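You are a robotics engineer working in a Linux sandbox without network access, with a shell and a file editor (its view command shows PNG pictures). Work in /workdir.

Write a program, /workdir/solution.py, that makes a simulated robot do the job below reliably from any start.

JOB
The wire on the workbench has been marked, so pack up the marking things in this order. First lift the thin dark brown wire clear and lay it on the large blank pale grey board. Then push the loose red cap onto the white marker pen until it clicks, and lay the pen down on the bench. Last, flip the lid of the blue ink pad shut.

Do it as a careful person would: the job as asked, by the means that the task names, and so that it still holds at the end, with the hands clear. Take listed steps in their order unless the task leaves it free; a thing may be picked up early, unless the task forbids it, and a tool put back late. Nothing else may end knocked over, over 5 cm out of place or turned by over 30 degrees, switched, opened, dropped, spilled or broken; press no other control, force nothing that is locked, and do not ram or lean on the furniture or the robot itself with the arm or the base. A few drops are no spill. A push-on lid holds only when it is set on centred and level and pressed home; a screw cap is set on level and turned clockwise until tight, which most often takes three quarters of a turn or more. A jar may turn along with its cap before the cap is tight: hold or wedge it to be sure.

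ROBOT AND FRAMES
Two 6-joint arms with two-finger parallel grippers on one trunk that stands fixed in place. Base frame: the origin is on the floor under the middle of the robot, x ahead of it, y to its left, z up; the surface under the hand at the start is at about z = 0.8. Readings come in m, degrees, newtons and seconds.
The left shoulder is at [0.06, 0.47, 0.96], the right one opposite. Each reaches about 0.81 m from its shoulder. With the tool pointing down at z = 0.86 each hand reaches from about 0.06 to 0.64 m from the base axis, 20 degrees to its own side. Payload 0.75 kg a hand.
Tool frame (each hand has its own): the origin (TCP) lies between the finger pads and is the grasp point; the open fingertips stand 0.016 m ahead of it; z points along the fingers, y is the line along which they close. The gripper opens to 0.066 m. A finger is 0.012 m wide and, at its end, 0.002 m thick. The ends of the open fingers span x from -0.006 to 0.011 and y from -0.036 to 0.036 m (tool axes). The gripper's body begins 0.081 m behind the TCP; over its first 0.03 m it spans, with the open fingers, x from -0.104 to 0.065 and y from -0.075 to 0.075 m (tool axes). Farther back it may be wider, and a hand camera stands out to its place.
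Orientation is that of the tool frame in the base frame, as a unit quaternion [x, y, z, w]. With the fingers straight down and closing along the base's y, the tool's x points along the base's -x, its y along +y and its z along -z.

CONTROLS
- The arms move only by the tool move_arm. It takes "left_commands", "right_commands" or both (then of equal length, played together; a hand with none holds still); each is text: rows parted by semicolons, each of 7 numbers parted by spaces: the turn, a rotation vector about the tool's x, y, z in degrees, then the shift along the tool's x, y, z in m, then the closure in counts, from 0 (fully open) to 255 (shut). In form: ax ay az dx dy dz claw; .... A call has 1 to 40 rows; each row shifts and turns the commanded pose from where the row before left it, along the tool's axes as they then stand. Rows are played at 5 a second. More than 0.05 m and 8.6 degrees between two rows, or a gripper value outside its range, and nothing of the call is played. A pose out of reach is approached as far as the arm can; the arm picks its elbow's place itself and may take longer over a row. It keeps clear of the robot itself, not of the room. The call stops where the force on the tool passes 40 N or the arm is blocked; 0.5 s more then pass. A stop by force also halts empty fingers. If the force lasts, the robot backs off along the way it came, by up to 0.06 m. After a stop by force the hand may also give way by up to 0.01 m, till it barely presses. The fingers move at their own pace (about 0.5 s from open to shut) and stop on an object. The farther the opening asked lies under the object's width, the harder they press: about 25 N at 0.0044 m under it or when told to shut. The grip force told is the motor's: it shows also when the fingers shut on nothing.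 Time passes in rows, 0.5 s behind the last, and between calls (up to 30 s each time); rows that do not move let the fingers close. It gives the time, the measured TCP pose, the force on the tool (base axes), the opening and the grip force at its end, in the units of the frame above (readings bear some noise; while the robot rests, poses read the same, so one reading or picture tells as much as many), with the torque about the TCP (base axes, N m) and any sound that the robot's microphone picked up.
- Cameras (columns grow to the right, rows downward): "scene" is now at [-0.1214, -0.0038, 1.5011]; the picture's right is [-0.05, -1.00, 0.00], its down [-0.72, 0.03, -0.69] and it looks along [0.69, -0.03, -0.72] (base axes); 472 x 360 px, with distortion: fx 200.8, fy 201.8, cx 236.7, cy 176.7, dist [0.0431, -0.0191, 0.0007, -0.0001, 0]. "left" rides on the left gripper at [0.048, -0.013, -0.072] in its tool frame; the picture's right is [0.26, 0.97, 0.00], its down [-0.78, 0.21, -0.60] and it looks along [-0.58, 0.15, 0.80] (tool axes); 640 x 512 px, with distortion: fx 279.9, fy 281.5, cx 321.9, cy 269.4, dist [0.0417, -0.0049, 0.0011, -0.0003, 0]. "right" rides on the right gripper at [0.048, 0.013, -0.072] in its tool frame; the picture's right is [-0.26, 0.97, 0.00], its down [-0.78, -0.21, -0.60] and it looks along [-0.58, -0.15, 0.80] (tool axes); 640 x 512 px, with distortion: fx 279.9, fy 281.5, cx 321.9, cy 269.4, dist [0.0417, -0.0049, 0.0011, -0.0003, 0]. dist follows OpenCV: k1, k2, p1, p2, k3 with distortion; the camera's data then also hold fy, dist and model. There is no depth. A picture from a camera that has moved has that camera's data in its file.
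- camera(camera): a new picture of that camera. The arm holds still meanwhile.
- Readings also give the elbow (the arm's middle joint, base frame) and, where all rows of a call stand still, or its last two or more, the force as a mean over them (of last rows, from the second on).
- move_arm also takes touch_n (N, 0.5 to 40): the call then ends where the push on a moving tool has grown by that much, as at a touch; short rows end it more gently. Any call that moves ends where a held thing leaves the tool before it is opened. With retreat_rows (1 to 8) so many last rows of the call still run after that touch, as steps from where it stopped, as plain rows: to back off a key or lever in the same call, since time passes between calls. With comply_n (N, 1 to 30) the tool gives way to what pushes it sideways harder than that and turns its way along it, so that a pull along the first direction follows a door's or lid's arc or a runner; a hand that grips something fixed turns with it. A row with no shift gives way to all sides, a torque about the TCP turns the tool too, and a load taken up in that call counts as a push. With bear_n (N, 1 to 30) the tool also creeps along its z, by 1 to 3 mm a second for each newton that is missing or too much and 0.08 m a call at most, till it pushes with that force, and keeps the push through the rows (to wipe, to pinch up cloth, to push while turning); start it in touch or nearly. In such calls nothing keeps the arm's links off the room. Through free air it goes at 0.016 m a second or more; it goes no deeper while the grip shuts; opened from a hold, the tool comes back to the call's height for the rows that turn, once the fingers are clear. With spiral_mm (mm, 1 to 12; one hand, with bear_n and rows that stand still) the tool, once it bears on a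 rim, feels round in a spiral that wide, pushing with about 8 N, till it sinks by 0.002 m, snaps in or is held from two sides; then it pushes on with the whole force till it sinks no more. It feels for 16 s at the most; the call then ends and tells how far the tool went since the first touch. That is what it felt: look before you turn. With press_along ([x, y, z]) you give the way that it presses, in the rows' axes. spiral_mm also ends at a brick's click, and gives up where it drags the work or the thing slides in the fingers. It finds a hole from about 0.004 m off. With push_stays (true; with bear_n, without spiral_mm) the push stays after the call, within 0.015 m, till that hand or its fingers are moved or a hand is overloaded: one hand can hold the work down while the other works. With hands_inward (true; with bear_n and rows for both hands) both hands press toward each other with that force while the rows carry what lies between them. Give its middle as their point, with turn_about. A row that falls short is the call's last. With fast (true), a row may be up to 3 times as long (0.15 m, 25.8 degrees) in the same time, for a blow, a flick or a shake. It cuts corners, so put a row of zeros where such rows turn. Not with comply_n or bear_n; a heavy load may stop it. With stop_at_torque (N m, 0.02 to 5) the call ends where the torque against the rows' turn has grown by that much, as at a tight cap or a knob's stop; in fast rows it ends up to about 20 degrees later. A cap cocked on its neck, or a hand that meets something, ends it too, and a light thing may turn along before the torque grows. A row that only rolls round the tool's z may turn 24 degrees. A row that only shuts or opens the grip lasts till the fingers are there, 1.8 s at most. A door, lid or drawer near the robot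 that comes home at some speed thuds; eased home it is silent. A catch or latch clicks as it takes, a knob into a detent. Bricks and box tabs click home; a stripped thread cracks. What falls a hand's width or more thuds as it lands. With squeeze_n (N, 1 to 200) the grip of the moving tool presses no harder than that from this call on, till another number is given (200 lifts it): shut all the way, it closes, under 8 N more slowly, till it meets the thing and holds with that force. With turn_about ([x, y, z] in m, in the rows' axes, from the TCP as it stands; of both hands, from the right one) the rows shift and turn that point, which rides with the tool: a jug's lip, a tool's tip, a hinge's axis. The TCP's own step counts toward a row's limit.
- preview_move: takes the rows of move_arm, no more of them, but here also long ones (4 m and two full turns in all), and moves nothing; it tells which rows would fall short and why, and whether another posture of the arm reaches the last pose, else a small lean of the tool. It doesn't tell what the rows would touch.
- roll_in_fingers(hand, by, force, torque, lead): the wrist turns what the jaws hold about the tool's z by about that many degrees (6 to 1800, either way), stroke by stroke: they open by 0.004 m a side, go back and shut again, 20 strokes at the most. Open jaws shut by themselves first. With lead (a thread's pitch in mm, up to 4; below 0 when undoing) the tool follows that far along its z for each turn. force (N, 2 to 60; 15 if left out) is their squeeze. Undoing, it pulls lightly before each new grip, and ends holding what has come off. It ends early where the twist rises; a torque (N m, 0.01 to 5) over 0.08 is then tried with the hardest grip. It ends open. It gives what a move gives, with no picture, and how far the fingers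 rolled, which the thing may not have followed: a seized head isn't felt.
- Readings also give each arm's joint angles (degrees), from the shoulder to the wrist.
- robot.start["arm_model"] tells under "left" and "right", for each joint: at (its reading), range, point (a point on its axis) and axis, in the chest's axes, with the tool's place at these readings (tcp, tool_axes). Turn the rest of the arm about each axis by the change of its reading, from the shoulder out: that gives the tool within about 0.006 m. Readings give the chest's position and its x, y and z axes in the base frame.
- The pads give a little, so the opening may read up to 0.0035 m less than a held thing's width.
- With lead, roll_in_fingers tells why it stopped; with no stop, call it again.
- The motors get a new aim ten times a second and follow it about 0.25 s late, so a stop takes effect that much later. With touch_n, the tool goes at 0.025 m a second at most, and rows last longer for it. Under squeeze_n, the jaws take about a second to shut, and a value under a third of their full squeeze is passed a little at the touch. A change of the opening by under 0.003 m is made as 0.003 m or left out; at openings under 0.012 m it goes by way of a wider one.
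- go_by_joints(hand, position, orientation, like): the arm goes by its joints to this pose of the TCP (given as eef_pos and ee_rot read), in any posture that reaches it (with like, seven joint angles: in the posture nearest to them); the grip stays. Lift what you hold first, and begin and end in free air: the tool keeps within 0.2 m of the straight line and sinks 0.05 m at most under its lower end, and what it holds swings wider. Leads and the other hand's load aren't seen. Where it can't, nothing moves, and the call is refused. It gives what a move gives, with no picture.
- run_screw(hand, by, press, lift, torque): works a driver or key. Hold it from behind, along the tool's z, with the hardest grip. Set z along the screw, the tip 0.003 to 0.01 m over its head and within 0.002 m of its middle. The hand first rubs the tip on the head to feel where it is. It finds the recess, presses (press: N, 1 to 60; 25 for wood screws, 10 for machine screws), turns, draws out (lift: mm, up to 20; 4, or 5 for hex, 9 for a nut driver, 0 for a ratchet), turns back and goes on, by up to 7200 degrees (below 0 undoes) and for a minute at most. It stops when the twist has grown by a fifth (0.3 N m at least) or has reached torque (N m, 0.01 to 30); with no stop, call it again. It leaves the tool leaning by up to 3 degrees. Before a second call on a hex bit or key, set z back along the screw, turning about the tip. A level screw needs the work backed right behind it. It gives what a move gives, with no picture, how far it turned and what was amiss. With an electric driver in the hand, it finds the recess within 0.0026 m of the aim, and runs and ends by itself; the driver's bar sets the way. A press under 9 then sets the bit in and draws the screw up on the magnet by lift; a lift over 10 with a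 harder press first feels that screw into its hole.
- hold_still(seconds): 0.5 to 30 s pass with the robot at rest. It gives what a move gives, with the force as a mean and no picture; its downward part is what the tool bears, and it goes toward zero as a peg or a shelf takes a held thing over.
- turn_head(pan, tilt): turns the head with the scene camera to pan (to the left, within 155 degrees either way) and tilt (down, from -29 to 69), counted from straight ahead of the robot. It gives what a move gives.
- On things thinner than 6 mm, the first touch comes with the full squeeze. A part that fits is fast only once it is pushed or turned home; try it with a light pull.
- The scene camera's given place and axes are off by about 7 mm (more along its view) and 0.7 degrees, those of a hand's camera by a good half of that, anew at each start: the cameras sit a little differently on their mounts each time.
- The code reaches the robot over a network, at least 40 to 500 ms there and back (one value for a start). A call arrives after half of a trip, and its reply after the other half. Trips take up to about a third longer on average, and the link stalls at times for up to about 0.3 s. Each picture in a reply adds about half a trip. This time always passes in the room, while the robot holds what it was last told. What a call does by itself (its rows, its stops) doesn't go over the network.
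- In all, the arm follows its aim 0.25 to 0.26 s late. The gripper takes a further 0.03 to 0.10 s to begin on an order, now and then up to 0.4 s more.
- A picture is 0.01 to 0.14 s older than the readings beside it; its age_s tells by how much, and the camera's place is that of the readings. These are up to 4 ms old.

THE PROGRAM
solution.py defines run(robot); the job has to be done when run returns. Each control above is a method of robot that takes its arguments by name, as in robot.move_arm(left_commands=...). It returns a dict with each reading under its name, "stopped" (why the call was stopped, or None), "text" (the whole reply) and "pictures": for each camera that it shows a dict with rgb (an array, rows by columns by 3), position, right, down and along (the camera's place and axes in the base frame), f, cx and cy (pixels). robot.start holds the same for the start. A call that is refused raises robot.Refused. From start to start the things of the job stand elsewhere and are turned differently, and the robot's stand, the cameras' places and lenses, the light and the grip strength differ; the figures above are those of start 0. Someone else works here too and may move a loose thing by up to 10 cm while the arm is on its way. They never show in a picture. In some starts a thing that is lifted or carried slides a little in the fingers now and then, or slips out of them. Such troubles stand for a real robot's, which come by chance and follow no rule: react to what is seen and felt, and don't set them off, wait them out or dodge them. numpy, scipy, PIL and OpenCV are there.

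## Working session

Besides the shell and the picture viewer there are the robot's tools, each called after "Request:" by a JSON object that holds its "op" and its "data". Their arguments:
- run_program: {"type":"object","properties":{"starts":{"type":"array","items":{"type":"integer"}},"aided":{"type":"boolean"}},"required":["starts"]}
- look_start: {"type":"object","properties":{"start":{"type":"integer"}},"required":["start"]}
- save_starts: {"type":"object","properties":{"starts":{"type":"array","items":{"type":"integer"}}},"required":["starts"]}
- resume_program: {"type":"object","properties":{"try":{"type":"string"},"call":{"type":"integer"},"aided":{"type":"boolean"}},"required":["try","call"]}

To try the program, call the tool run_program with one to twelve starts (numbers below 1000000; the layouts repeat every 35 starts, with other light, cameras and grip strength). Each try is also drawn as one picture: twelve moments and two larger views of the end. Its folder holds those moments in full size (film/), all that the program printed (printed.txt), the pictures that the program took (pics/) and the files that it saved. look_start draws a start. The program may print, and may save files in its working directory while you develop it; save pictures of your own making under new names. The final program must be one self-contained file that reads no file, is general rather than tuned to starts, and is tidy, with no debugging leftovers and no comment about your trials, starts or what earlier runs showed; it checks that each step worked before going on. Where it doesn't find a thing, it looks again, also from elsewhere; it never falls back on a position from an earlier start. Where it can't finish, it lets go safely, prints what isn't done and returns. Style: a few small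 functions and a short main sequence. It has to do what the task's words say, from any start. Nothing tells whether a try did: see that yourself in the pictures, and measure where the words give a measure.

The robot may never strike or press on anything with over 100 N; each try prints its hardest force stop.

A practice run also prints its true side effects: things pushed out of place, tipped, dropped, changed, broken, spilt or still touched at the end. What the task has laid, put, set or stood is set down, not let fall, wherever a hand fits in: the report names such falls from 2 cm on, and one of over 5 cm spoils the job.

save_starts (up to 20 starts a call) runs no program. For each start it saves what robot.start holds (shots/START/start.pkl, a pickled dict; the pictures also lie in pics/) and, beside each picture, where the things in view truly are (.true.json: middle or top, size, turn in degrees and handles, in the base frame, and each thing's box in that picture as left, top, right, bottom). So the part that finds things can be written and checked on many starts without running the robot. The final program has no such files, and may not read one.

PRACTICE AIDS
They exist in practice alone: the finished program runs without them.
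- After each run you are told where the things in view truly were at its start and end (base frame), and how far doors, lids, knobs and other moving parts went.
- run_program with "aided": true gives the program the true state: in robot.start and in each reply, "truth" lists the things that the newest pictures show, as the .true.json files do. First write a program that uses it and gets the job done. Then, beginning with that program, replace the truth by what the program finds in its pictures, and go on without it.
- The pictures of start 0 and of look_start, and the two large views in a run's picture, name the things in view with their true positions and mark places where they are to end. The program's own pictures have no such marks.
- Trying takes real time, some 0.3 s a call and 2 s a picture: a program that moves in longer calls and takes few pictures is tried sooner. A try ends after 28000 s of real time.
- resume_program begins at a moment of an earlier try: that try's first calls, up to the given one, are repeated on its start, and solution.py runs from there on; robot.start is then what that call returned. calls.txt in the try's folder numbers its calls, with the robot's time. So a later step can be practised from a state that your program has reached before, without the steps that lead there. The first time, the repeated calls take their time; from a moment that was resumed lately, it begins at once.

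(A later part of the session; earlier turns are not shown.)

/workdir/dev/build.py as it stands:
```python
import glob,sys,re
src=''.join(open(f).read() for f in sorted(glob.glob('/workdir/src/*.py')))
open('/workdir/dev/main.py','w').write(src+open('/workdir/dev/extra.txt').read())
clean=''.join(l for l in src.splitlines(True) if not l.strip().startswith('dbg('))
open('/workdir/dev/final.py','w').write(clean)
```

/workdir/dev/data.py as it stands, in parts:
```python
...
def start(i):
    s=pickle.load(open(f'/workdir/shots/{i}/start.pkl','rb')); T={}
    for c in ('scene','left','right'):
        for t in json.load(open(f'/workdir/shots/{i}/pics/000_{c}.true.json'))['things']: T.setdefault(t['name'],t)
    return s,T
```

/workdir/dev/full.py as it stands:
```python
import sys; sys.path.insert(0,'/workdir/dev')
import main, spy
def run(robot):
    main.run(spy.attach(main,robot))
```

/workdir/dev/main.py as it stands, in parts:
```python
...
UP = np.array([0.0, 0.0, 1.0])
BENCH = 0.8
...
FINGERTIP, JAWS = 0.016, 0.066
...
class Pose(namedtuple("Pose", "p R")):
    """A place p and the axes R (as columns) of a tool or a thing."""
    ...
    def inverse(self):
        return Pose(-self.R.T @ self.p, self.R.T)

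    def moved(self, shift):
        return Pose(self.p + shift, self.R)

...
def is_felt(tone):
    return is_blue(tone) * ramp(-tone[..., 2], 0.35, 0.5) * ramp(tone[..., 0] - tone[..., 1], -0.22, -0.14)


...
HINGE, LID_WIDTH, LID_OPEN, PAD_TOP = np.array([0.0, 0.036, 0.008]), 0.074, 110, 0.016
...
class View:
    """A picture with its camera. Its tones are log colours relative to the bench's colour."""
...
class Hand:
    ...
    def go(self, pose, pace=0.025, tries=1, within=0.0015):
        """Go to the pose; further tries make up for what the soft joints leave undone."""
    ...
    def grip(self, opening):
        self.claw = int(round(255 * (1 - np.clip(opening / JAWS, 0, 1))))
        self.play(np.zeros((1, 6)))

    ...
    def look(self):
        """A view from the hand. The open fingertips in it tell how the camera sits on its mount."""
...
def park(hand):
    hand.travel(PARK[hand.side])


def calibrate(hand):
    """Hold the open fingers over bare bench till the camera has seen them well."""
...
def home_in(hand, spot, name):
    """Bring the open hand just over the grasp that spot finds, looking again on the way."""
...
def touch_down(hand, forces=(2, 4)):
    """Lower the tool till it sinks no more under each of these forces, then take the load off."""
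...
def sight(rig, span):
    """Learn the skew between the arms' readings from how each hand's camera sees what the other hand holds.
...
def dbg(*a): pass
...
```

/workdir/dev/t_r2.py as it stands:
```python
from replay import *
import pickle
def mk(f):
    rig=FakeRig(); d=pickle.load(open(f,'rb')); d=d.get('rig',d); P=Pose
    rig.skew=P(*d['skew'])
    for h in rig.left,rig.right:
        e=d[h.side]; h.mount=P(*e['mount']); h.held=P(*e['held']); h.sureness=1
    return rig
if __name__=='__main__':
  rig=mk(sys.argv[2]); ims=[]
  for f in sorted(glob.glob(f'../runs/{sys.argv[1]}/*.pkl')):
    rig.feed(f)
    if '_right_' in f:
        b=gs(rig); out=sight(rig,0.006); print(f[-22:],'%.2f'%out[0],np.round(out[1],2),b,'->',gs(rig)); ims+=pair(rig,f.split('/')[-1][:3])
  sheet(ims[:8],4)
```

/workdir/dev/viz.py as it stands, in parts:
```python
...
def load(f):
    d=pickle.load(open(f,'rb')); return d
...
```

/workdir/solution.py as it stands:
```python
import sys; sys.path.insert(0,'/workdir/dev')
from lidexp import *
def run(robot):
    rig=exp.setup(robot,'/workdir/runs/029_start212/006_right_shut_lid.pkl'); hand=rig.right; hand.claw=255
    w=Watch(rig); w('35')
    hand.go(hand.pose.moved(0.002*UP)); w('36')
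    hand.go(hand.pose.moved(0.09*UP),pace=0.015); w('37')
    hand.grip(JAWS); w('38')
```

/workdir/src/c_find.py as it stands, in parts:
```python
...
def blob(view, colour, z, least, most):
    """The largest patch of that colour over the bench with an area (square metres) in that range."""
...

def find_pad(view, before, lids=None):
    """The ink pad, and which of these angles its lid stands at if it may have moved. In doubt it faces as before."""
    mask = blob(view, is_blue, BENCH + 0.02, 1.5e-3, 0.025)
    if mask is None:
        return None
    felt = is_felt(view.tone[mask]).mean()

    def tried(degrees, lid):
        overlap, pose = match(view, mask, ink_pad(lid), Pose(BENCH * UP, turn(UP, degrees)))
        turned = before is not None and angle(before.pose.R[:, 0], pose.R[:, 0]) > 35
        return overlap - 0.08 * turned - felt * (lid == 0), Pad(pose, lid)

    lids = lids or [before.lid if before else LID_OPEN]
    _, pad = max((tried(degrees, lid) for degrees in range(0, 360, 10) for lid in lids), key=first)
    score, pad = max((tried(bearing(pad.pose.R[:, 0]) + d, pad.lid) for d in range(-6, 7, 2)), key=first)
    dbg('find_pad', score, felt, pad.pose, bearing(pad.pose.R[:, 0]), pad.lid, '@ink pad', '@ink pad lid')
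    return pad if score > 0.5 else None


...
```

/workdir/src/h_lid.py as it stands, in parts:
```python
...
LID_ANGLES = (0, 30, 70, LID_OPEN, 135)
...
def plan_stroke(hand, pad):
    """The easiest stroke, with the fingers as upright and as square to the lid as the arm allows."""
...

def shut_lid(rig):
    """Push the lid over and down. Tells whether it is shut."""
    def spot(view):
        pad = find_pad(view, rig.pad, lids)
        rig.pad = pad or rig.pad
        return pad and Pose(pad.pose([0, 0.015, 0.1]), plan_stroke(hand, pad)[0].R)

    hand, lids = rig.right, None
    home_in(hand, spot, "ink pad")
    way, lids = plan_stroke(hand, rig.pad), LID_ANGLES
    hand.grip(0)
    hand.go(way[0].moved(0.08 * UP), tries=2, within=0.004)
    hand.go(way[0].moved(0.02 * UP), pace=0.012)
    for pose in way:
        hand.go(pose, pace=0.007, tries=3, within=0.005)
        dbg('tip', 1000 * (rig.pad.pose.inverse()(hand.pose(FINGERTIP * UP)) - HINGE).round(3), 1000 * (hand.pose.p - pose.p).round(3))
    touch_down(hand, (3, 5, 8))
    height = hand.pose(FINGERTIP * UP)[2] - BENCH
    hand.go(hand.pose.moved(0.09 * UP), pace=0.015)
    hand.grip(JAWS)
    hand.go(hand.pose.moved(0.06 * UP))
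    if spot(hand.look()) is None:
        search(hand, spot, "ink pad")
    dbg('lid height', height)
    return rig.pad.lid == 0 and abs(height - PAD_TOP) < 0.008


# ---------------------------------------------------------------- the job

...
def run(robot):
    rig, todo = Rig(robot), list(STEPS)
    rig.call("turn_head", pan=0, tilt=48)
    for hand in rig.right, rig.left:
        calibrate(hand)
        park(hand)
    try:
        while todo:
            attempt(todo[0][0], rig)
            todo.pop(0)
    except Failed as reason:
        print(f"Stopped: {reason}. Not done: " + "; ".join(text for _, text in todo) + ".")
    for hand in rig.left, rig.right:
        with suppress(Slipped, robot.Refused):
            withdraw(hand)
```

View /workdir/dev/m.png

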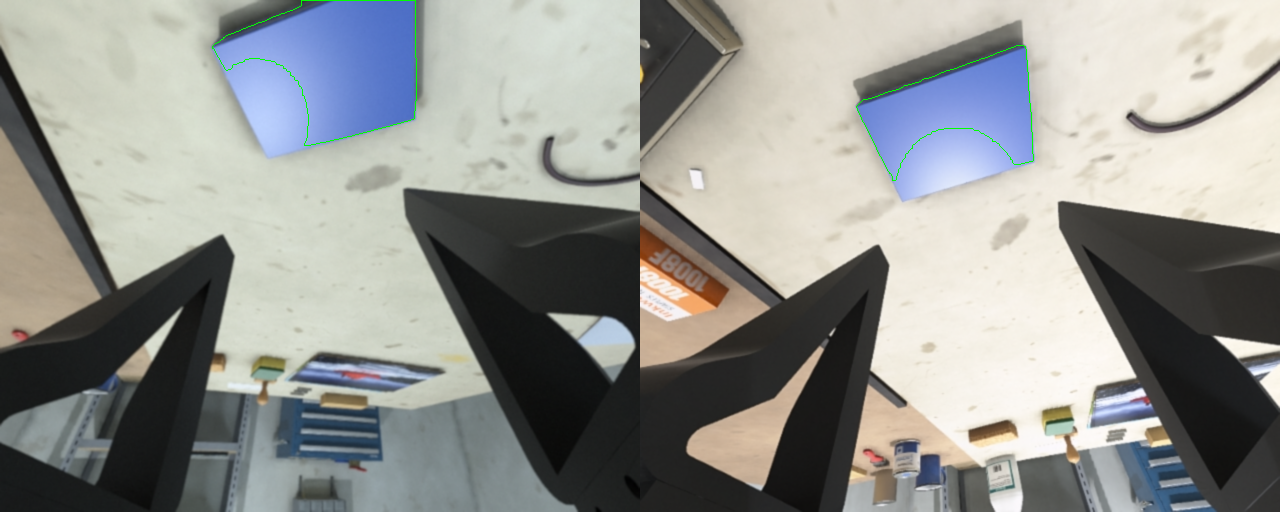

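```bash
cd /workdir; python3 - <<'E'
def sub(p,a,b):
    s=open(p).read(); assert a in s,(p,a); open(p,'w').write(s.replace(a,b))
sub('src/c_find.py','''def find_pad(view, before, lids=None):
    """The ink pad, and which of these angles its lid stands at if it may have moved. In doubt it faces as before."""
    mask = blob(view, is_blue, BENCH + 0.02, 1.5e-3, 0.025)
    if mask is None:
        return None
    felt = is_felt(view.tone[mask]).mean()
''','''def pad_patch(view):
    """The ink pad's mask, if it is seen, and the share of it that is bare felt."""
    mask = blob(view, is_blue, BENCH + 0.02, 1.5e-3, 0.025)
    return mask, 1.0 if mask is None else is_felt(view.tone[mask]).mean()


def find_pad(view, before, lids=None):
    """The ink pad, and which of these angles its lid stands at if it may have moved. In doubt it faces as before."""
    mask, felt = pad_patch(view)
    if mask is None:
        return None
''')
s=open('src/h_lid.py').read()
a=s.index('def shut_lid'); b=s.index('# ---------------------------------------------------------------- the job')
s=s[:a]+'''def shut_lid(rig):
    """Push the lid over and down. Tells whether it is shut, by its height under the fingers and by sight."""
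    def spot(view):
        pad = find_pad(view, rig.pad)
        rig.pad = pad or rig.pad
        return pad and Pose(pad.pose([0, 0.015, 0.1]), plan_stroke(hand, pad)[0].R)

    hand = rig.right
    home_in(hand, spot, "ink pad")
    way = plan_stroke(hand, rig.pad)
    hand.grip(0)
    hand.go(way[0].moved(0.08 * UP), tries=2, within=0.004)
    hand.go(way[0].moved(0.02 * UP), pace=0.012)
    for pose in way:
        hand.go(pose, pace=0.007, tries=3, within=0.005)
        dbg('tip', 1000 * (rig.pad.pose.inverse()(hand.pose(FINGERTIP * UP)) - HINGE).round(3), 1000 * (hand.pose.p - pose.p).round(3))
    touch_down(hand, (3, 5, 8))
    height = hand.pose(FINGERTIP * UP)[2] - BENCH
    hand.go(hand.pose.moved(0.03 * UP), pace=0.005)
    hand.go(hand.pose.moved(0.12 * UP))
    hand.grip(JAWS)
    view = hand.look()
    rig.pad = find_pad(view, rig.pad, LID_ANGLES) or rig.pad
    dbg('lid height', height, pad_patch(view)[1])
    return abs(height - PAD_TOP) < 0.008 and pad_patch(view)[1] < 0.2


'''+s[b:]
s=s.replace('''    for hand in rig.right, rig.left:
        calibrate(hand)
        park(hand)
''','''    park(rig.left)
    for hand in rig.right, rig.left:
        calibrate(hand)
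        park(hand)
''')
open('src/h_lid.py','w').write(s)
E
python3 dev/build.py; cp dev/full.py solution.py
cd dev; cat > t_felt2.py <<'E'
from t_r2 import *
o=[];c=[]
for f in sorted(glob.glob('../runs/02[1269]*/*right_shut_lid.pkl')):
    d=load(f); s=pad_patch(View(d['pic']))[1]; o.append((round(float(s),2),f.split('/')[2][4:]))
print(sorted(o)[::-1][:34])
for f in sorted(glob.glob('../runs/02[1269]*/')):
    fs=sorted(glob.glob(f+'*.pkl')); k=[i for i,g in enumerate(fs) if 'right_shut_lid' in g]
    if k: c.append(round(float(pad_patch(View(load(fs[k[0]-1])['pic']))[1]),2))
print(sorted(c))
E
python3 t_felt2.py; python3 - <<'E'
import pickle,glob,numpy as np
P=np.array([[*d['left_eef_pos'],*d['right_eef_pos']] for d in [pickle.load(open(f,'rb')) for f in glob.glob('/workdir/shots/*/start.pkl')]])
print(len(P),P.min(0),P.max(0))
E
```

```text
[(0.48, 'start199'), (0.45, 'start199'), (0.45, 'start199'), (0.43, 'start199'), (0.42, 'start201'), (0.35, 'start199'), (0.33, 'start201'), (0.33, 'start201'), (0.32, 'start201'), (0.32, 'start201'), (0.32, 'start199'), (0.31, 'start201'), (0.04, 'start224'), (0.04, 'start224'), (0.04, 'start224'), (0.03, 'start234'), (0.02, 'start243'), (0.02, 'start240'), (0.02, 'start206'), (0.02, 'start205'), (0.02, 'start116'), (0.01, 'start77'), (0.01, 'start76'), (0.01, 'start51'), (0.01, 'start45'), (0.01, 'start241'), (0.01, 'start235'), (0.01, 'start228'), (0.01, 'start223'), (0.01, 'start212'), (0.01, 'start208'), (0.01, 'start207'), (0.01, 'start204'), (0.01, 'start202')]
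[0.35, 0.36, 0.36, 0.37, 0.37, 0.37, 0.37, 0.38, 0.38, 0.38, 0.38, 0.38, 0.39, 0.39, 0.39, 0.39, 0.39, 0.39, 0.39, 0.39, 0.39, 0.4, 0.4, 0.4, 0.4, 0.41, 0.41, 0.41, 0.41, 0.42, 0.42, 0.44, 0.45, 0.48, 0.48, 0.51]
35 [ 0.2835 -0.0053  0.988   0.3035 -0.4135  0.9914] [ 0.3958  0.47    1.0729  0.4375 -0.1387  1.1195]
```

Request:
{"op": "run_program", "data": {"starts": [271,260,255,245,269,276,265,272,270,254,259,247]}}

```text
start 271: the program ran to its end; ended at 220 s after 157 calls; force stops 0; side effects: none; picture: runs/031_start271/film.png
truly, at the start (base frame, m): brown wire middle [0.524, -0.082, 0.803]; blank backing board middle [0.417, 0.235, 0.801], turned 169.0 degrees; marker pen middle [0.299, -0.23, 0.809], turned -90.0 degrees; ink pad lid middle [0.364, -0.253, 0.84], turned to 110.1 degrees (shut 0.0, open 179.0); marker cap middle [0.33, -0.1, 0.82], turned -90.0 degrees; ink pad middle [0.418, -0.247, 0.807], turned 96.0 degrees; staple gun middle [0.426, -0.516, 0.811], turned -73.0 degrees; staple gun lever middle [0.382, -0.518, 0.811], turned to -0.0 degrees (shut 0.0, open 26.0); staple magazine middle [0.462, -0.536, 0.811], slid to 0.0003 (shut 0.0, open 0.09)
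truly, at the end (base frame, m): brown wire middle [0.403, 0.243, 0.806]; blank backing board middle [0.418, 0.241, 0.801], turned 169.0 degrees; marker pen middle [0.305, -0.214, 0.809], turned 104.0 degrees; ink pad lid middle [0.419, -0.247, 0.814], turned to -0.0 degrees (shut 0.0, open 179.0); staple gun lever middle [0.382, -0.518, 0.811], turned to -0.0 degrees (shut 0.0, open 26.0); staple gun middle [0.426, -0.516, 0.811], turned -73.0 degrees; staple magazine middle [0.462, -0.536, 0.811], slid to 0.0003 (shut 0.0, open 0.09); magazine catch middle [0.456, -0.579, 0.811], turned to -0.0 degrees (shut 0.0, open 28.0); board offcut middle [0.493, -0.533, 0.801], turned -90.0 degrees; packing tape roll middle [0.411, -0.688, 0.799], turned -90.0 degrees; marker cap middle [0.252, -0.228, 0.809], turned 105.0 degrees; ink pad middle [0.419, -0.247, 0.807], turned 96.0 degrees; staple box middle [0.563, -0.668, 0.789], turned 179.0 degrees; foam board strip middle [0.463, -0.823, 0.777], turned -37.0 degrees; foam board strip middle [0.457, -0.839, 0.782], turned -37.0 degrees
truly, parts that move: ink pad lid turns from 0 (shut) to 179 (open) degrees: 110.1 at the start, -0 to 110.1 on the way, -0 at the end; staple gun lever turns from 0 (shut) to 26 (open) degrees: -0 at the start, -0 to -0 on the way, -0 at the end; staple magazine slides from 0 (shut) to 90 (open) mm: 0.3 at the start, 0.3 to 0.3 on the way, 0.3 at the end; magazine catch turns from 0 (shut) to 28 (open) degrees: -0 at the start, -0 to -0 on the way, -0 at the end

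start 260: the program ran to its end; ended at 228 s after 161 calls; force stops 0; side effects: none; picture: runs/031_start260/film.png
truly, at the start (base frame, m): brown wire middle [0.524, 0.018, 0.803]; blank backing board middle [0.444, 0.322, 0.801], turned -144.0 degrees; marker pen middle [0.299, -0.13, 0.809], turned -90.0 degrees; ink pad lid middle [0.39, -0.104, 0.84], turned to 110.1 degrees (shut 0.0, open 179.0); marker cap middle [0.33, 0.0, 0.82], turned -90.0 degrees; ink pad middle [0.444, -0.104, 0.807], turned 90.0 degrees; staple gun middle [0.426, -0.416, 0.811], turned -73.0 degrees; staple gun lever middle [0.382, -0.418, 0.811], turned to -0.0 degrees (shut 0.0, open 26.0)
truly, at the end (base frame, m): brown wire middle [0.437, 0.324, 0.806]; blank backing board middle [0.438, 0.33, 0.801], turned -144.0 degrees; marker pen middle [0.316, -0.154, 0.809], turned -105.0 degrees; ink pad lid middle [0.446, -0.105, 0.814], turned to -0.0 degrees (shut 0.0, open 179.0); staple gun lever middle [0.382, -0.418, 0.811], turned to -0.0 degrees (shut 0.0, open 26.0); packing tape roll middle [0.411, -0.588, 0.799], turned -90.0 degrees; staple gun middle [0.426, -0.416, 0.811], turned -73.0 degrees; magazine catch middle [0.456, -0.479, 0.811], turned to -0.0 degrees (shut 0.0, open 28.0); board offcut middle [0.419, -0.543, 0.776], turned -90.0 degrees; staple magazine middle [0.462, -0.436, 0.811], slid to 0.0003 (shut 0.0, open 0.09); board offcut middle [0.493, -0.433, 0.801], turned -90.0 degrees; staple box middle [0.563, -0.568, 0.789], turned 179.0 degrees; foam board strip middle [0.463, -0.723, 0.777], turned -37.0 degrees; foam board strip middle [0.422, -0.76, 0.782], turned -37.0 degrees; foam board strip middle [0.457, -0.739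, 0.782], turned -37.0 degrees; foam board strip middle [0.443, -0.758, 0.777], turned -37.0 degrees
truly, parts that move: ink pad lid turns from 0 (shut) to 179 (open) degrees: 110.1 at the start, -0 to 110.1 on the way, -0 at the end; staple gun lever turns from 0 (shut) to 26 (open) degrees: -0 at the start, -0 to -0 on the way, -0 at the end; magazine catch turns from 0 (shut) to 28 (open) degrees: -0 at the start, -0 to -0 on the way, -0 at the end; staple magazine slides from 0 (shut) to 90 (open) mm: 0.3 at the start, 0.3 to 0.3 on the way, 0.3 at the end

start 255: the program ran to its end; ended at 254 s after 167 calls; force stops 0; side effects: none; picture: runs/031_start255/film.png
truly, at the start (base frame, m): brown wire middle [0.574, -0.032, 0.803]; blank backing board middle [0.486, 0.28, 0.801], turned 109.0 degrees; marker pen middle [0.349, -0.18, 0.809], turned -90.0 degrees; ink pad lid middle [0.452, -0.14, 0.84], turned to 110.1 degrees (shut 0.0, open 179.0); marker cap middle [0.38, -0.05, 0.82], turned -90.0 degrees; ink pad middle [0.504, -0.124, 0.807], turned 107.0 degrees; staple gun middle [0.476, -0.466, 0.811], turned -73.0 degrees; staple gun lever middle [0.432, -0.468, 0.811], turned to -0.0 degrees (shut 0.0, open 26.0); magazine catch middle [0.506, -0.529, 0.811], turned to -0.0 degrees (shut 0.0, open 28.0)
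truly, at the end (base frame, m): brown wire middle [0.482, 0.3, 0.806]; blank backing board middle [0.487, 0.28, 0.801], turned 109.0 degrees; marker pen middle [0.362, -0.181, 0.809], turned -91.0 degrees; ink pad lid middle [0.504, -0.125, 0.814], turned to -0.0 degrees (shut 0.0, open 179.0); staple gun lever middle [0.432, -0.468, 0.811], turned to -0.0 degrees (shut 0.0, open 26.0); staple gun middle [0.476, -0.466, 0.811], turned -73.0 degrees; magazine catch middle [0.506, -0.529, 0.811], turned to -0.0 degrees (shut 0.0, open 28.0); staple magazine middle [0.512, -0.486, 0.811], slid to 0.0003 (shut 0.0, open 0.09); packing tape roll middle [0.461, -0.638, 0.799], turned -90.0 degrees; board offcut middle [0.469, -0.593, 0.776], turned -90.0 degrees; board offcut middle [0.543, -0.483, 0.801], turned -90.0 degrees; marker cap middle [0.308, -0.181, 0.809], turned 89.0 degrees; board offcut middle [0.137, -0.695, 0.701], turned -90.0 degrees; staple box middle [0.613, -0.618, 0.789], turned 179.0 degrees; foam board strip middle [0.513, -0.773, 0.777], turned -37.0 degrees; foam board strip middle [0.472, -0.81, 0.782], turned -37.0 degrees
truly, parts that move: ink pad lid turns from 0 (shut) to 179 (open) degrees: 110.1 at the start, -0 to 110.1 on the way, -0 at the end; staple gun lever turns from 0 (shut) to 26 (open) degrees: -0 at the start, -0 to -0 on the way, -0 at the end; magazine catch turns from 0 (shut) to 28 (open) degrees: -0 at the start, -0 to -0 on the way, -0 at the end; staple magazine slides from 0 (shut) to 90 (open) mm: 0.3 at the start, 0.3 to 0.3 on the way, 0.3 at the end

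start 245: the program ran to its end; ended at 216 s after 169 calls; force stops 0; side effects: none; picture: runs/031_start245/film.png
truly, at the start (base frame, m): brown wire middle [0.524, -0.032, 0.803]; blank backing board middle [0.574, 0.27, 0.801], turned 164.0 degrees; marker pen middle [0.299, -0.18, 0.809], turned -90.0 degrees; ink pad lid middle [0.427, -0.219, 0.84], turned to 110.1 degrees (shut 0.0, open 179.0); marker cap middle [0.33, -0.05, 0.82], turned -90.0 degrees; ink pad middle [0.426, -0.273, 0.807], turned -1.0 degrees; staple gun middle [0.426, -0.466, 0.811], turned -73.0 degrees; staple gun lever middle [0.382, -0.468, 0.811], turned to -0.0 degrees (shut 0.0, open 26.0); staple magazine middle [0.462, -0.486, 0.811], slid to 0.0003 (shut 0.0, open 0.09); board offcut middle [0.493, -0.483, 0.801], turned -90.0 degrees; magazine catch middle [0.456, -0.529, 0.811], turned to -0.0 degrees (shut 0.0, open 28.0); board offcut middle [0.419, -0.593, 0.776], turned -90.0 degrees; packing tape roll middle [0.411, -0.638, 0.799], turned -90.0 degrees; moulding chip middle [0.458, -0.625, 0.777], turned -90.0 degrees; staple box middle [0.563, -0.618, 0.789], turned 179.0 degrees
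truly, at the end (base frame, m): brown wire middle [0.554, 0.276, 0.806]; blank backing board middle [0.573, 0.272, 0.801], turned 164.0 degrees; marker pen middle [0.321, -0.159, 0.809], turned -90.0 degrees; ink pad lid middle [0.426, -0.275, 0.814], turned to -0.0 degrees (shut 0.0, open 179.0); staple gun lever middle [0.382, -0.468, 0.811], turned to -0.0 degrees (shut 0.0, open 26.0); staple gun middle [0.426, -0.466, 0.811], turned -73.0 degrees; magazine catch middle [0.456, -0.529, 0.811], turned to -0.0 degrees (shut 0.0, open 28.0); staple magazine middle [0.462, -0.486, 0.811], slid to 0.0003 (shut 0.0, open 0.09); packing tape roll middle [0.411, -0.638, 0.799], turned -90.0 degrees; board offcut middle [0.419, -0.593, 0.776], turned -90.0 degrees; board offcut middle [0.493, -0.483, 0.801], turned -90.0 degrees; ink pad middle [0.426, -0.275, 0.807], turned -1.0 degrees; staple box middle [0.563, -0.618, 0.789], turned 179.0 degrees; marker cap middle [0.267, -0.159, 0.809], turned 90.0 degrees; foam board strip middle [0.463, -0.773, 0.777], turned -37.0 degrees; foam board strip middle [0.457, -0.789, 0.782], turned -37.0 degrees
truly, parts that move: ink pad lid turns from 0 (shut) to 179 (open) degrees: 110.1 at the start, -0 to 110.1 on the way, -0 at the end; staple gun lever turns from 0 (shut) to 26 (open) degrees: -0 at the start, -0 to -0 on the way, -0 at the end; staple magazine slides from 0 (shut) to 90 (open) mm: 0.3 at the start, 0.3 to 0.3 on the way, 0.3 at the end; magazine catch turns from 0 (shut) to 28 (open) degrees: -0 at the start, -0 to -0 on the way, -0 at the end

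start 269: the program ran to its end; ended at 219 s after 159 calls; force stops 2, the hardest at 40 N; side effects: none; picture: runs/031_start269/film.png
truly, at the start (base frame, m): brown wire middle [0.524, -0.032, 0.803]; blank backing board middle [0.62, 0.275, 0.801], turned 39.0 degrees; marker pen middle [0.299, -0.18, 0.809], turned -90.0 degrees; ink pad lid middle [0.618, -0.298, 0.84], turned to 110.1 degrees (shut 0.0, open 179.0); marker cap middle [0.33, -0.05, 0.82], turned -90.0 degrees; staple gun middle [0.426, -0.466, 0.811], turned -73.0 degrees; staple gun lever middle [0.382, -0.468, 0.811], turned to -0.0 degrees (shut 0.0, open 26.0); staple magazine middle [0.462, -0.486, 0.811], slid to 0.0003 (shut 0.0, open 0.09); magazine catch middle [0.456, -0.529, 0.811], turned to -0.0 degrees (shut 0.0, open 28.0); board offcut middle [0.493, -0.483, 0.801], turned -90.0 degrees; ink pad middle [0.573, -0.329, 0.807], turned -55.0 degrees; board offcut middle [0.419, -0.593, 0.776], turned -90.0 degrees; packing tape roll middle [0.411, -0.638, 0.799], turned -90.0 degrees; moulding chip middle [0.458, -0.625, 0.777], turned -90.0 degrees
truly, at the end (base frame, m): brown wire middle [0.603, 0.285, 0.806]; blank backing board middle [0.613, 0.271, 0.801], turned 39.0 degrees; marker pen middle [0.324, -0.18, 0.809], turned -90.0 degrees; ink pad lid middle [0.561, -0.334, 0.814], turned to -0.0 degrees (shut 0.0, open 179.0); staple gun lever middle [0.382, -0.468, 0.811], turned to -0.0 degrees (shut 0.0, open 26.0); staple gun middle [0.426, -0.466, 0.811], turned -73.0 degrees; magazine catch middle [0.456, -0.529, 0.811], turned to -0.0 degrees (shut 0.0, open 28.0); staple magazine middle [0.462, -0.486, 0.811], slid to 0.0003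 (shut 0.0, open 0.09); packing tape roll middle [0.411, -0.638, 0.799], turned -90.0 degrees; board offcut middle [0.419, -0.593, 0.776], turned -90.0 degrees; board offcut middle [0.493, -0.483, 0.801], turned -90.0 degrees; staple box middle [0.563, -0.618, 0.789], turned 179.0 degrees; marker cap middle [0.27, -0.18, 0.809], turned 90.0 degrees; ink pad middle [0.561, -0.334, 0.807], turned -54.0 degrees; foam board strip middle [0.463, -0.773, 0.777], turned -37.0 degrees; foam board strip middle [0.457, -0.789, 0.782], turned -37.0 degrees
truly, parts that move: ink pad lid turns from 0 (shut) to 179 (open) degrees: 110.1 at the start, -0 to 114.9 on the way, -0 at the end; staple gun lever turns from 0 (shut) to 26 (open) degrees: -0 at the start, -0 to -0 on the way, -0 at the end; staple magazine slides from 0 (shut) to 90 (open) mm: 0.3 at the start, 0.3 to 0.3 on the way, 0.3 at the end; magazine catch turns from 0 (shut) to 28 (open) degrees: -0 at the start, -0 to -0 on the way, -0 at the end

start 276: the program ran to its end; ended at 206 s after 158 calls; force stops 0; side effects: none; picture: runs/031_start276/film.png
truly, at the start (base frame, m): brown wire middle [0.524, 0.018, 0.803]; blank backing board middle [0.636, 0.311, 0.801], turned -130.0 degrees; marker pen middle [0.299, -0.13, 0.809], turned -90.0 degrees; ink pad lid middle [0.481, -0.133, 0.84], turned to 110.1 degrees (shut 0.0, open 179.0); marker cap middle [0.33, 0.0, 0.82], turned -90.0 degrees; ink pad middle [0.517, -0.173, 0.807], turned 42.0 degrees; staple gun middle [0.426, -0.416, 0.811], turned -73.0 degrees; staple gun lever middle [0.382, -0.418, 0.811], turned to -0.0 degrees (shut 0.0, open 26.0); magazine catch middle [0.456, -0.479, 0.811], turned to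 -0.0 degrees (shut 0.0, open 28.0); board offcut middle [0.419, -0.543, 0.776], turned -90.0 degrees; packing tape roll middle [0.411, -0.588, 0.799], turned -90.0 degrees
truly, at the end (base frame, m): brown wire middle [0.632, 0.285, 0.806]; blank backing board middle [0.644, 0.304, 0.801], turned -130.0 degrees; marker pen middle [0.327, -0.133, 0.809], turned -91.0 degrees; ink pad lid middle [0.519, -0.177, 0.814], turned to -0.0 degrees (shut 0.0, open 179.0); staple gun lever middle [0.382, -0.418, 0.811], turned to -0.0 degrees (shut 0.0, open 26.0); staple gun middle [0.426, -0.416, 0.811], turned -73.0 degrees; packing tape roll middle [0.411, -0.588, 0.799], turned -90.0 degrees; magazine catch middle [0.456, -0.479, 0.811], turned to -0.0 degrees (shut 0.0, open 28.0); staple magazine middle [0.462, -0.436, 0.811], slid to 0.0003 (shut 0.0, open 0.09); board offcut middle [0.419, -0.543, 0.776], turned -90.0 degrees; board offcut middle [0.493, -0.433, 0.801], turned -90.0 degrees; staple box middle [0.563, -0.568, 0.789], turned 179.0 degrees; foam board strip middle [0.463, -0.723, 0.777], turned -37.0 degrees; foam board strip middle [0.422, -0.76, 0.782], turned -37.0 degrees; foam board strip middle [0.457, -0.739, 0.782], turned -37.0 degrees; foam board strip middle [0.443, -0.758, 0.777], turned -37.0 degrees
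truly, parts that move: ink pad lid turns from 0 (shut) to 179 (open) degrees: 110.1 at the start, -0 to 110.1 on the way, -0 at the end; staple gun lever turns from 0 (shut) to 26 (open) degrees: -0 at the start, -0 to -0 on the way, -0 at the end; magazine catch turns from 0 (shut) to 28 (open) degrees: -0 at the start, -0 to -0 on the way, -0 at the end; staple magazine slides from 0 (shut) to 90 (open) mm: 0.3 at the start, 0.3 to 0.3 on the way, 0.3 at the end

start 265: the program ran to its end; ended at 224 s after 172 calls; force stops 0; side effects: none; picture: runs/031_start265/film.png
truly, at the start (base frame, m): brown wire middle [0.524, -0.032, 0.803]; blank backing board middle [0.454, 0.231, 0.801], turned -64.0 degrees; marker pen middle [0.299, -0.18, 0.809], turned -90.0 degrees; ink pad lid middle [0.453, -0.266, 0.84], turned to 110.1 degrees (shut 0.0, open 179.0); ink pad middle [0.459, -0.212, 0.807], turned 174.0 degrees; marker cap middle [0.33, -0.05, 0.82], turned -90.0 degrees; staple gun middle [0.426, -0.466, 0.811], turned -73.0 degrees; staple gun lever middle [0.382, -0.468, 0.811], turned to -0.0 degrees (shut 0.0, open 26.0); staple magazine middle [0.462, -0.486, 0.811], slid to 0.0003 (shut 0.0, open 0.09); board offcut middle [0.493, -0.483, 0.801], turned -90.0 degrees; magazine catch middle [0.456, -0.529, 0.811], turned to -0.0 degrees (shut 0.0, open 28.0); board offcut middle [0.419, -0.593, 0.776], turned -90.0 degrees
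truly, at the end (base frame, m): brown wire middle [0.445, 0.246, 0.806]; blank backing board middle [0.454, 0.231, 0.801], turned -64.0 degrees; marker pen middle [0.316, -0.178, 0.809], turned -90.0 degrees; ink pad lid middle [0.458, -0.211, 0.814], turned to -0.0 degrees (shut 0.0, open 179.0); staple gun lever middle [0.382, -0.468, 0.811], turned to -0.0 degrees (shut 0.0, open 26.0); staple gun middle [0.426, -0.466, 0.811], turned -73.0 degrees; magazine catch middle [0.456, -0.529, 0.811], turned to -0.0 degrees (shut 0.0, open 28.0); staple magazine middle [0.462, -0.486, 0.811], slid to 0.0003 (shut 0.0, open 0.09); packing tape roll middle [0.411, -0.638, 0.799], turned -90.0 degrees; board offcut middle [0.419, -0.593, 0.776], turned -90.0 degrees; board offcut middle [0.493, -0.483, 0.801], turned -90.0 degrees; staple box middle [0.563, -0.618, 0.789], turned 179.0 degrees; marker cap middle [0.262, -0.178, 0.809], turned 90.0 degrees; ink pad middle [0.458, -0.211, 0.807], turned 174.0 degrees; foam board strip middle [0.463, -0.773, 0.777], turned -37.0 degrees; foam board strip middle [0.457, -0.789, 0.782], turned -37.0 degrees
truly, parts that move: ink pad lid turns from 0 (shut) to 179 (open) degrees: 110.1 at the start, -0 to 110.1 on the way, -0 at the end; staple gun lever turns from 0 (shut) to 26 (open) degrees: -0 at the start, -0 to -0 on the way, -0 at the end; staple magazine slides from 0 (shut) to 90 (open) mm: 0.3 at the start, 0.3 to 0.3 on the way, 0.3 at the end; magazine catch turns from 0 (shut) to 28 (open) degrees: -0 at the start, -0 to -0 on the way, -0 at the end

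start 272: the program ran to its end; ended at 211 s after 164 calls; force stops 0; side effects: none; picture: runs/031_start272/film.png
truly, at the start (base frame, m): brown wire middle [0.524, -0.032, 0.803]; blank backing board middle [0.562, 0.227, 0.801], turned -172.0 degrees; marker pen middle [0.299, -0.18, 0.809], turned -90.0 degrees; ink pad lid middle [0.446, -0.288, 0.84], turned to 110.1 degrees (shut 0.0, open 179.0); marker cap middle [0.33, -0.05, 0.82], turned -90.0 degrees; staple gun middle [0.426, -0.466, 0.811], turned -73.0 degrees; staple gun lever middle [0.382, -0.468, 0.811], turned to -0.0 degrees (shut 0.0, open 26.0); staple magazine middle [0.462, -0.486, 0.811], slid to 0.0003 (shut 0.0, open 0.09); board offcut middle [0.493, -0.483, 0.801], turned -90.0 degrees; magazine catch middle [0.456, -0.529, 0.811], turned to -0.0 degrees (shut 0.0, open 28.0); ink pad middle [0.454, -0.234, 0.807], turned 172.0 degrees; board offcut middle [0.419, -0.593, 0.776], turned -90.0 degrees; packing tape roll middle [0.411, -0.638, 0.799], turned -90.0 degrees; moulding chip middle [0.458, -0.625, 0.777], turned -90.0 degrees; staple box middle [0.563, -0.618, 0.789], turned 179.0 degrees; moulding length middle [0.665, -0.549, 0.782], turned -1.0 degrees
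truly, at the end (base frame, m): brown wire middle [0.547, 0.238, 0.806]; blank backing board middle [0.559, 0.235, 0.801], turned -172.0 degrees; marker pen middle [0.321, -0.175, 0.809], turned -91.0 degrees; ink pad lid middle [0.454, -0.233, 0.814], turned to -0.0 degrees (shut 0.0, open 179.0); staple gun lever middle [0.382, -0.468, 0.811], turned to -0.0 degrees (shut 0.0, open 26.0); staple gun middle [0.426, -0.466, 0.811], turned -73.0 degrees; magazine catch middle [0.456, -0.529, 0.811], turned to -0.0 degrees (shut 0.0, open 28.0); staple magazine middle [0.462, -0.486, 0.811], slid to 0.0003 (shut 0.0, open 0.09); packing tape roll middle [0.411, -0.638, 0.799], turned -90.0 degrees; board offcut middle [0.419, -0.593, 0.776], turned -90.0 degrees; board offcut middle [0.493, -0.483, 0.801], turned -90.0 degrees; ink pad middle [0.454, -0.233, 0.807], turned 172.0 degrees; staple box middle [0.563, -0.618, 0.789], turned 179.0 degrees; marker cap middle [0.267, -0.174, 0.809], turned 89.0 degrees; foam board strip middle [0.463, -0.773, 0.777], turned -37.0 degrees; foam board strip middle [0.457, -0.789, 0.782], turned -37.0 degrees
truly, parts that move: ink pad lid turns from 0 (shut) to 179 (open) degrees: 110.1 at the start, -0 to 110.1 on the way, -0 at the end; staple gun lever turns from 0 (shut) to 26 (open) degrees: -0 at the start, -0 to -0 on the way, -0 at the end; staple magazine slides from 0 (shut) to 90 (open) mm: 0.3 at the start, 0.3 to 0.3 on the way, 0.3 at the end; magazine catch turns from 0 (shut) to 28 (open) degrees: -0 at the start, -0 to -0 on the way, -0 at the end

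start 270: the program ran to its end; ended at 263 s after 188 calls; force stops 0; side effects: none; picture: runs/031_start270/film.png
truly, at the start (base frame, m): brown wire middle [0.524, -0.032, 0.803]; blank backing board middle [0.531, 0.279, 0.801], turned -30.0 degrees; marker pen middle [0.299, -0.18, 0.809], turned -90.0 degrees; ink pad lid middle [0.492, -0.141, 0.84], turned to 110.1 degrees (shut 0.0, open 179.0); marker cap middle [0.33, -0.05, 0.82], turned -90.0 degrees; ink pad middle [0.439, -0.154, 0.807], turned -76.0 degrees; staple gun middle [0.426, -0.466, 0.811], turned -73.0 degrees; staple gun lever middle [0.382, -0.468, 0.811], turned to -0.0 degrees (shut 0.0, open 26.0); staple magazine middle [0.462, -0.486, 0.811], slid to 0.0003 (shut 0.0, open 0.09); magazine catch middle [0.456, -0.529, 0.811], turned to -0.0 degrees (shut 0.0, open 28.0)
truly, at the end (base frame, m): brown wire middle [0.512, 0.268, 0.806]; blank backing board middle [0.53, 0.279, 0.801], turned -30.0 degrees; marker pen middle [0.317, -0.172, 0.809], turned -90.0 degrees; ink pad lid middle [0.435, -0.157, 0.814], turned to -0.0 degrees (shut 0.0, open 179.0); staple gun lever middle [0.382, -0.468, 0.811], turned to -0.0 degrees (shut 0.0, open 26.0); staple gun middle [0.426, -0.466, 0.811], turned -73.0 degrees; magazine catch middle [0.456, -0.529, 0.811], turned to -0.0 degrees (shut 0.0, open 28.0); staple magazine middle [0.462, -0.486, 0.811], slid to 0.0003 (shut 0.0, open 0.09); packing tape roll middle [0.411, -0.638, 0.799], turned -90.0 degrees; board offcut middle [0.419, -0.593, 0.776], turned -90.0 degrees; board offcut middle [0.493, -0.483, 0.801], turned -90.0 degrees; staple box middle [0.563, -0.618, 0.789], turned 179.0 degrees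; marker cap middle [0.263, -0.172, 0.809], turned 90.0 degrees; foam board strip middle [0.463, -0.773, 0.777], turned -37.0 degrees; foam board strip middle [0.457, -0.789, 0.782], turned -37.0 degrees; foam board strip middle [0.422, -0.81, 0.782], turned -37.0 degrees
truly, parts that move: ink pad lid turns from 0 (shut) to 179 (open) degrees: 110.1 at the start, -0 to 110.1 on the way, -0 at the end; staple gun lever turns from 0 (shut) to 26 (open) degrees: -0 at the start, -0 to -0 on the way, -0 at the end; staple magazine slides from 0 (shut) to 90 (open) mm: 0.3 at the start, 0.3 to 0.3 on the way, 0.3 at the end; magazine catch turns from 0 (shut) to 28 (open) degrees: -0 at the start, -0 to -0 on the way, -0 at the end

start 254: the program ran to its end; ended at 223 s after 165 calls; force stops 0; side effects: none; picture: runs/031_start254/film.png
truly, at the start (base frame, m): brown wire middle [0.524, -0.032, 0.803]; blank backing board middle [0.582, 0.289, 0.801], turned 67.0 degrees; marker pen middle [0.299, -0.18, 0.809], turned -90.0 degrees; ink pad lid middle [0.435, -0.253, 0.84], turned to 110.1 degrees (shut 0.0, open 179.0); marker cap middle [0.33, -0.05, 0.82], turned -90.0 degrees; ink pad middle [0.486, -0.234, 0.807], turned 110.0 degrees; staple gun middle [0.426, -0.466, 0.811], turned -73.0 degrees; staple gun lever middle [0.382, -0.468, 0.811], turned to -0.0 degrees (shut 0.0, open 26.0); staple magazine middle [0.462, -0.486, 0.811], slid to 0.0003 (shut 0.0, open 0.09); board offcut middle [0.493, -0.483, 0.801], turned -90.0 degrees; magazine catch middle [0.456, -0.529, 0.811], turned to -0.0 degrees (shut 0.0, open 28.0); board offcut middle [0.419, -0.593, 0.776], turned -90.0 degrees; packing tape roll middle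 [0.411, -0.638, 0.799], turned -90.0 degrees; moulding chip middle [0.458, -0.625, 0.777], turned -90.0 degrees; staple box middle [0.563, -0.618, 0.789], turned 179.0 degrees; moulding length middle [0.665, -0.549, 0.782], turned -1.0 degrees
truly, at the end (base frame, m): brown wire middle [0.563, 0.291, 0.806]; blank backing board middle [0.591, 0.286, 0.801], turned 67.0 degrees; marker pen middle [0.323, -0.173, 0.809], turned -90.0 degrees; ink pad lid middle [0.486, -0.235, 0.814], turned to -0.0 degrees (shut 0.0, open 179.0); staple gun lever middle [0.382, -0.468, 0.811], turned to -0.0 degrees (shut 0.0, open 26.0); staple gun middle [0.426, -0.466, 0.811], turned -73.0 degrees; magazine catch middle [0.456, -0.529, 0.811], turned to -0.0 degrees (shut 0.0, open 28.0); staple magazine middle [0.462, -0.486, 0.811], slid to 0.0003 (shut 0.0, open 0.09); packing tape roll middle [0.411, -0.638, 0.799], turned -90.0 degrees; board offcut middle [0.419, -0.593, 0.776], turned -90.0 degrees; board offcut middle [0.493, -0.483, 0.801], turned -90.0 degrees; staple box middle [0.563, -0.618, 0.789], turned 179.0 degrees; marker cap middle [0.269, -0.173, 0.809], turned 90.0 degrees; ink pad middle [0.486, -0.235, 0.807], turned 110.0 degrees; foam board strip middle [0.463, -0.773, 0.777], turned -37.0 degrees; foam board strip middle [0.457, -0.789, 0.782], turned -37.0 degrees
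truly, parts that move: ink pad lid turns from 0 (shut) to 179 (open) degrees: 110.1 at the start, -0 to 110.1 on the way, -0 at the end; staple gun lever turns from 0 (shut) to 26 (open) degrees: -0 at the start, -0 to -0 on the way, -0 at the end; staple magazine slides from 0 (shut) to 90 (open) mm: 0.3 at the start, 0.3 to 0.3 on the way, 0.3 at the end; magazine catch turns from 0 (shut) to 28 (open) degrees: -0 at the start, -0 to -0 on the way, -0 at the end

start 259: the program ran to its end; ended at 240 s after 175 calls; force stops 0; side effects: none; picture: runs/031_start259/film.png
truly, at the start (base frame, m): brown wire middle [0.524, -0.082, 0.803]; blank backing board middle [0.612, 0.223, 0.801], turned -18.0 degrees; marker pen middle [0.299, -0.23, 0.809], turned -90.0 degrees; ink pad lid middle [0.575, -0.337, 0.84], turned to 110.1 degrees (shut 0.0, open 179.0); marker cap middle [0.33, -0.1, 0.82], turned -90.0 degrees; ink pad middle [0.521, -0.337, 0.807], turned -90.0 degrees; staple gun middle [0.426, -0.516, 0.811], turned -73.0 degrees; staple gun lever middle [0.382, -0.518, 0.811], turned to -0.0 degrees (shut 0.0, open 26.0); staple magazine middle [0.462, -0.536, 0.811], slid to 0.0003 (shut 0.0, open 0.09); magazine catch middle [0.456, -0.579, 0.811], turned to -0.0 degrees (shut 0.0, open 28.0)
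truly, at the end (base frame, m): brown wire middle [0.59, 0.207, 0.806]; blank backing board middle [0.612, 0.223, 0.801], turned -18.0 degrees; marker pen middle [0.328, -0.239, 0.809], turned 90.0 degrees; ink pad lid middle [0.516, -0.338, 0.814], turned to -0.0 degrees (shut 0.0, open 179.0); staple gun lever middle [0.382, -0.518, 0.811], turned to -0.0 degrees (shut 0.0, open 26.0); staple gun middle [0.426, -0.516, 0.811], turned -73.0 degrees; staple magazine middle [0.462, -0.536, 0.811], slid to 0.0003 (shut 0.0, open 0.09); magazine catch middle [0.456, -0.579, 0.811], turned to -0.0 degrees (shut 0.0, open 28.0); board offcut middle [0.493, -0.533, 0.801], turned -90.0 degrees; board offcut middle [0.419, -0.643, 0.776], turned -90.0 degrees; packing tape roll middle [0.411, -0.688, 0.799], turned -90.0 degrees; marker cap middle [0.274, -0.239, 0.809], turned 90.0 degrees; moulding chip middle [0.458, -0.675, 0.777], turned -90.0 degrees; ink pad middle [0.516, -0.338, 0.807], turned -90.0 degrees; staple box middle [0.563, -0.668, 0.789], turned 179.0 degrees; foam board strip middle [0.463, -0.823, 0.777], turned -37.0 degrees
truly, parts that move: ink pad lid turns from 0 (shut) to 179 (open) degrees: 110.1 at the start, -0 to 110.1 on the way, -0 at the end; staple gun lever turns from 0 (shut) to 26 (open) degrees: -0 at the start, -0 to -0 on the way, -0 at the end; staple magazine slides from 0 (shut) to 90 (open) mm: 0.3 at the start, 0.3 to 0.3 on the way, 0.3 at the end; magazine catch turns from 0 (shut) to 28 (open) degrees: -0 at the start, -0 to -0 on the way, -0 at the end

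start 247: the program ran to its end; ended at 204 s after 158 calls; force stops 0; side effects: none; picture: runs/031_start247/film.png
truly, at the start (base frame, m): brown wire middle [0.575, 0.018, 0.804]; blank backing board middle [0.527, 0.292, 0.801], turned 42.0 degrees; marker pen middle [0.349, -0.13, 0.809], turned -90.0 degrees; ink pad lid middle [0.513, -0.09, 0.84], turned to 110.1 degrees (shut 0.0, open 179.0); marker cap middle [0.38, 0.0, 0.82], turned -90.0 degrees; ink pad middle [0.564, -0.108, 0.807], turned 70.0 degrees; staple gun middle [0.476, -0.416, 0.811], turned -73.0 degrees; staple gun lever middle [0.432, -0.418, 0.811], turned to -0.0 degrees (shut 0.0, open 26.0); magazine catch middle [0.506, -0.479, 0.811], turned to -0.0 degrees (shut 0.0, open 28.0)
truly, at the end (base frame, m): brown wire middle [0.525, 0.285, 0.806]; blank backing board middle [0.521, 0.298, 0.801], turned 42.0 degrees; marker pen middle [0.373, -0.129, 0.809], turned -91.0 degrees; ink pad lid middle [0.565, -0.109, 0.814], turned to -0.0 degrees (shut 0.0, open 179.0); staple gun lever middle [0.432, -0.418, 0.811], turned to -0.0 degrees (shut 0.0, open 26.0); packing tape roll middle [0.461, -0.588, 0.799], turned -90.0 degrees; staple gun middle [0.476, -0.416, 0.811], turned -73.0 degrees; magazine catch middle [0.506, -0.479, 0.811], turned to -0.0 degrees (shut 0.0, open 28.0); board offcut middle [0.469, -0.543, 0.776], turned -90.0 degrees; staple magazine middle [0.512, -0.436, 0.811], slid to 0.0003 (shut 0.0, open 0.09); board offcut middle [0.543, -0.433, 0.801], turned -90.0 degrees; foam board strip middle [0.472, -0.76, 0.782], turned -37.0 degrees; foam board strip middle [0.513, -0.723, 0.777], turned -37.0 degrees; foam board strip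 middle [0.507, -0.739, 0.782], turned -37.0 degrees; mug middle [0.154, -0.774, 0.745], turned 175.0 degrees; staple box middle [0.613, -0.568, 0.789], turned 179.0 degrees
truly, parts that move: ink pad lid turns from 0 (shut) to 179 (open) degrees: 110.1 at the start, -0 to 110.2 on the way, -0 at the end; staple gun lever turns from 0 (shut) to 26 (open) degrees: -0 at the start, -0 to -0 on the way, -0 at the end; magazine catch turns from 0 (shut) to 28 (open) degrees: -0 at the start, -0 to -0 on the way, -0 at the end; staple magazine slides from 0 (shut) to 90 (open) mm: 0.3 at the start, 0.3 to 0.3 on the way, 0.3 at the end
```

```bash
cd /workdir; python3 dev/summ.py 031
```

```text
031_start245 homes w2 c2 p2 l2 margin 0.0634 sights 5 slide 4 push 8/-26.6 layp 1 lid 0.0164
031_start247 homes w2 c2 p2 l2 margin 0.0594 sights 4 slide 3 push 8/-24.8 12/-25.7 layp 1 lid 0.0167
031_start254 homes w2 c2 p2 l2 margin 0.0440 sights 4 slide 4 push 8/-26.7 layp 1 lid 0.0167
031_start255 homes w2 c2 p2 l2 margin 0.0579 sights 4 slide 4 push 8/-25.6 12/-27.2 layp 1 lid 0.0172
031_start259 homes w2 c2 p2 l2 margin 0.0596 sights 5 slide 3 push 8/-25.3 12/-26.2 layp 1 lid 0.0166
031_start260 homes w2 c2 p2 l2 margin 0.0593 sights 4 slide 4 push 8/-25.3 12/-25.9 layp 1 lid 0.0159
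031_start265 homes w2 c2 p2 l2 margin 0.0430 sights 4 slide 3 push 8/-26.2 12/-28.1 layp 1 lid 0.0174
031_start269 homes w2 c2 p2 l2 margin 0.0257 sights 4 slide 4 push 8/-26.0 layp 1 lid 0.0210
      #134 t183.9 attempt/shut_lid/go R [ 0.6885 -0.2508 0.8494] F[-27. -9. -2.] o0.0000 g0 STOP stopped in row 5 (right hand): the forc
       >> stops so far: 1, the hardest at 40 N  >> stopped in row 5 (right hand): the force on the tool passed its limit at 40 N (the readings are from after the stop); the comm
      #137 t187.3 attempt/shut_lid/go R [ 0.6892 -0.2512 0.8393] F[-21. -8. -1.] o0.0000 g0 STOP stopped in row 2 (right hand): the forc
031_start270 homes w2 c2 p2 l11 margin 0.0580 sights 5 slide 4 push 8/-26.2 layp 1 lid 0.0168
031_start271 homes w2 c2 p2 l2 margin 0.0437 sights 4 slide 4 push 8/-25.8 layp 1 lid 0.0148
031_start272 homes w2 c2 p2 l2 margin 0.0424 sights 4 slide 3 push 8/-25.3 12/-26.4 layp 1 lid 0.0155
031_start276 homes w2 c2 p2 l2 margin 0.0605 sights 4 slide 3 push 8/-25.8 12/-28.0 layp 1 lid 0.0149
```

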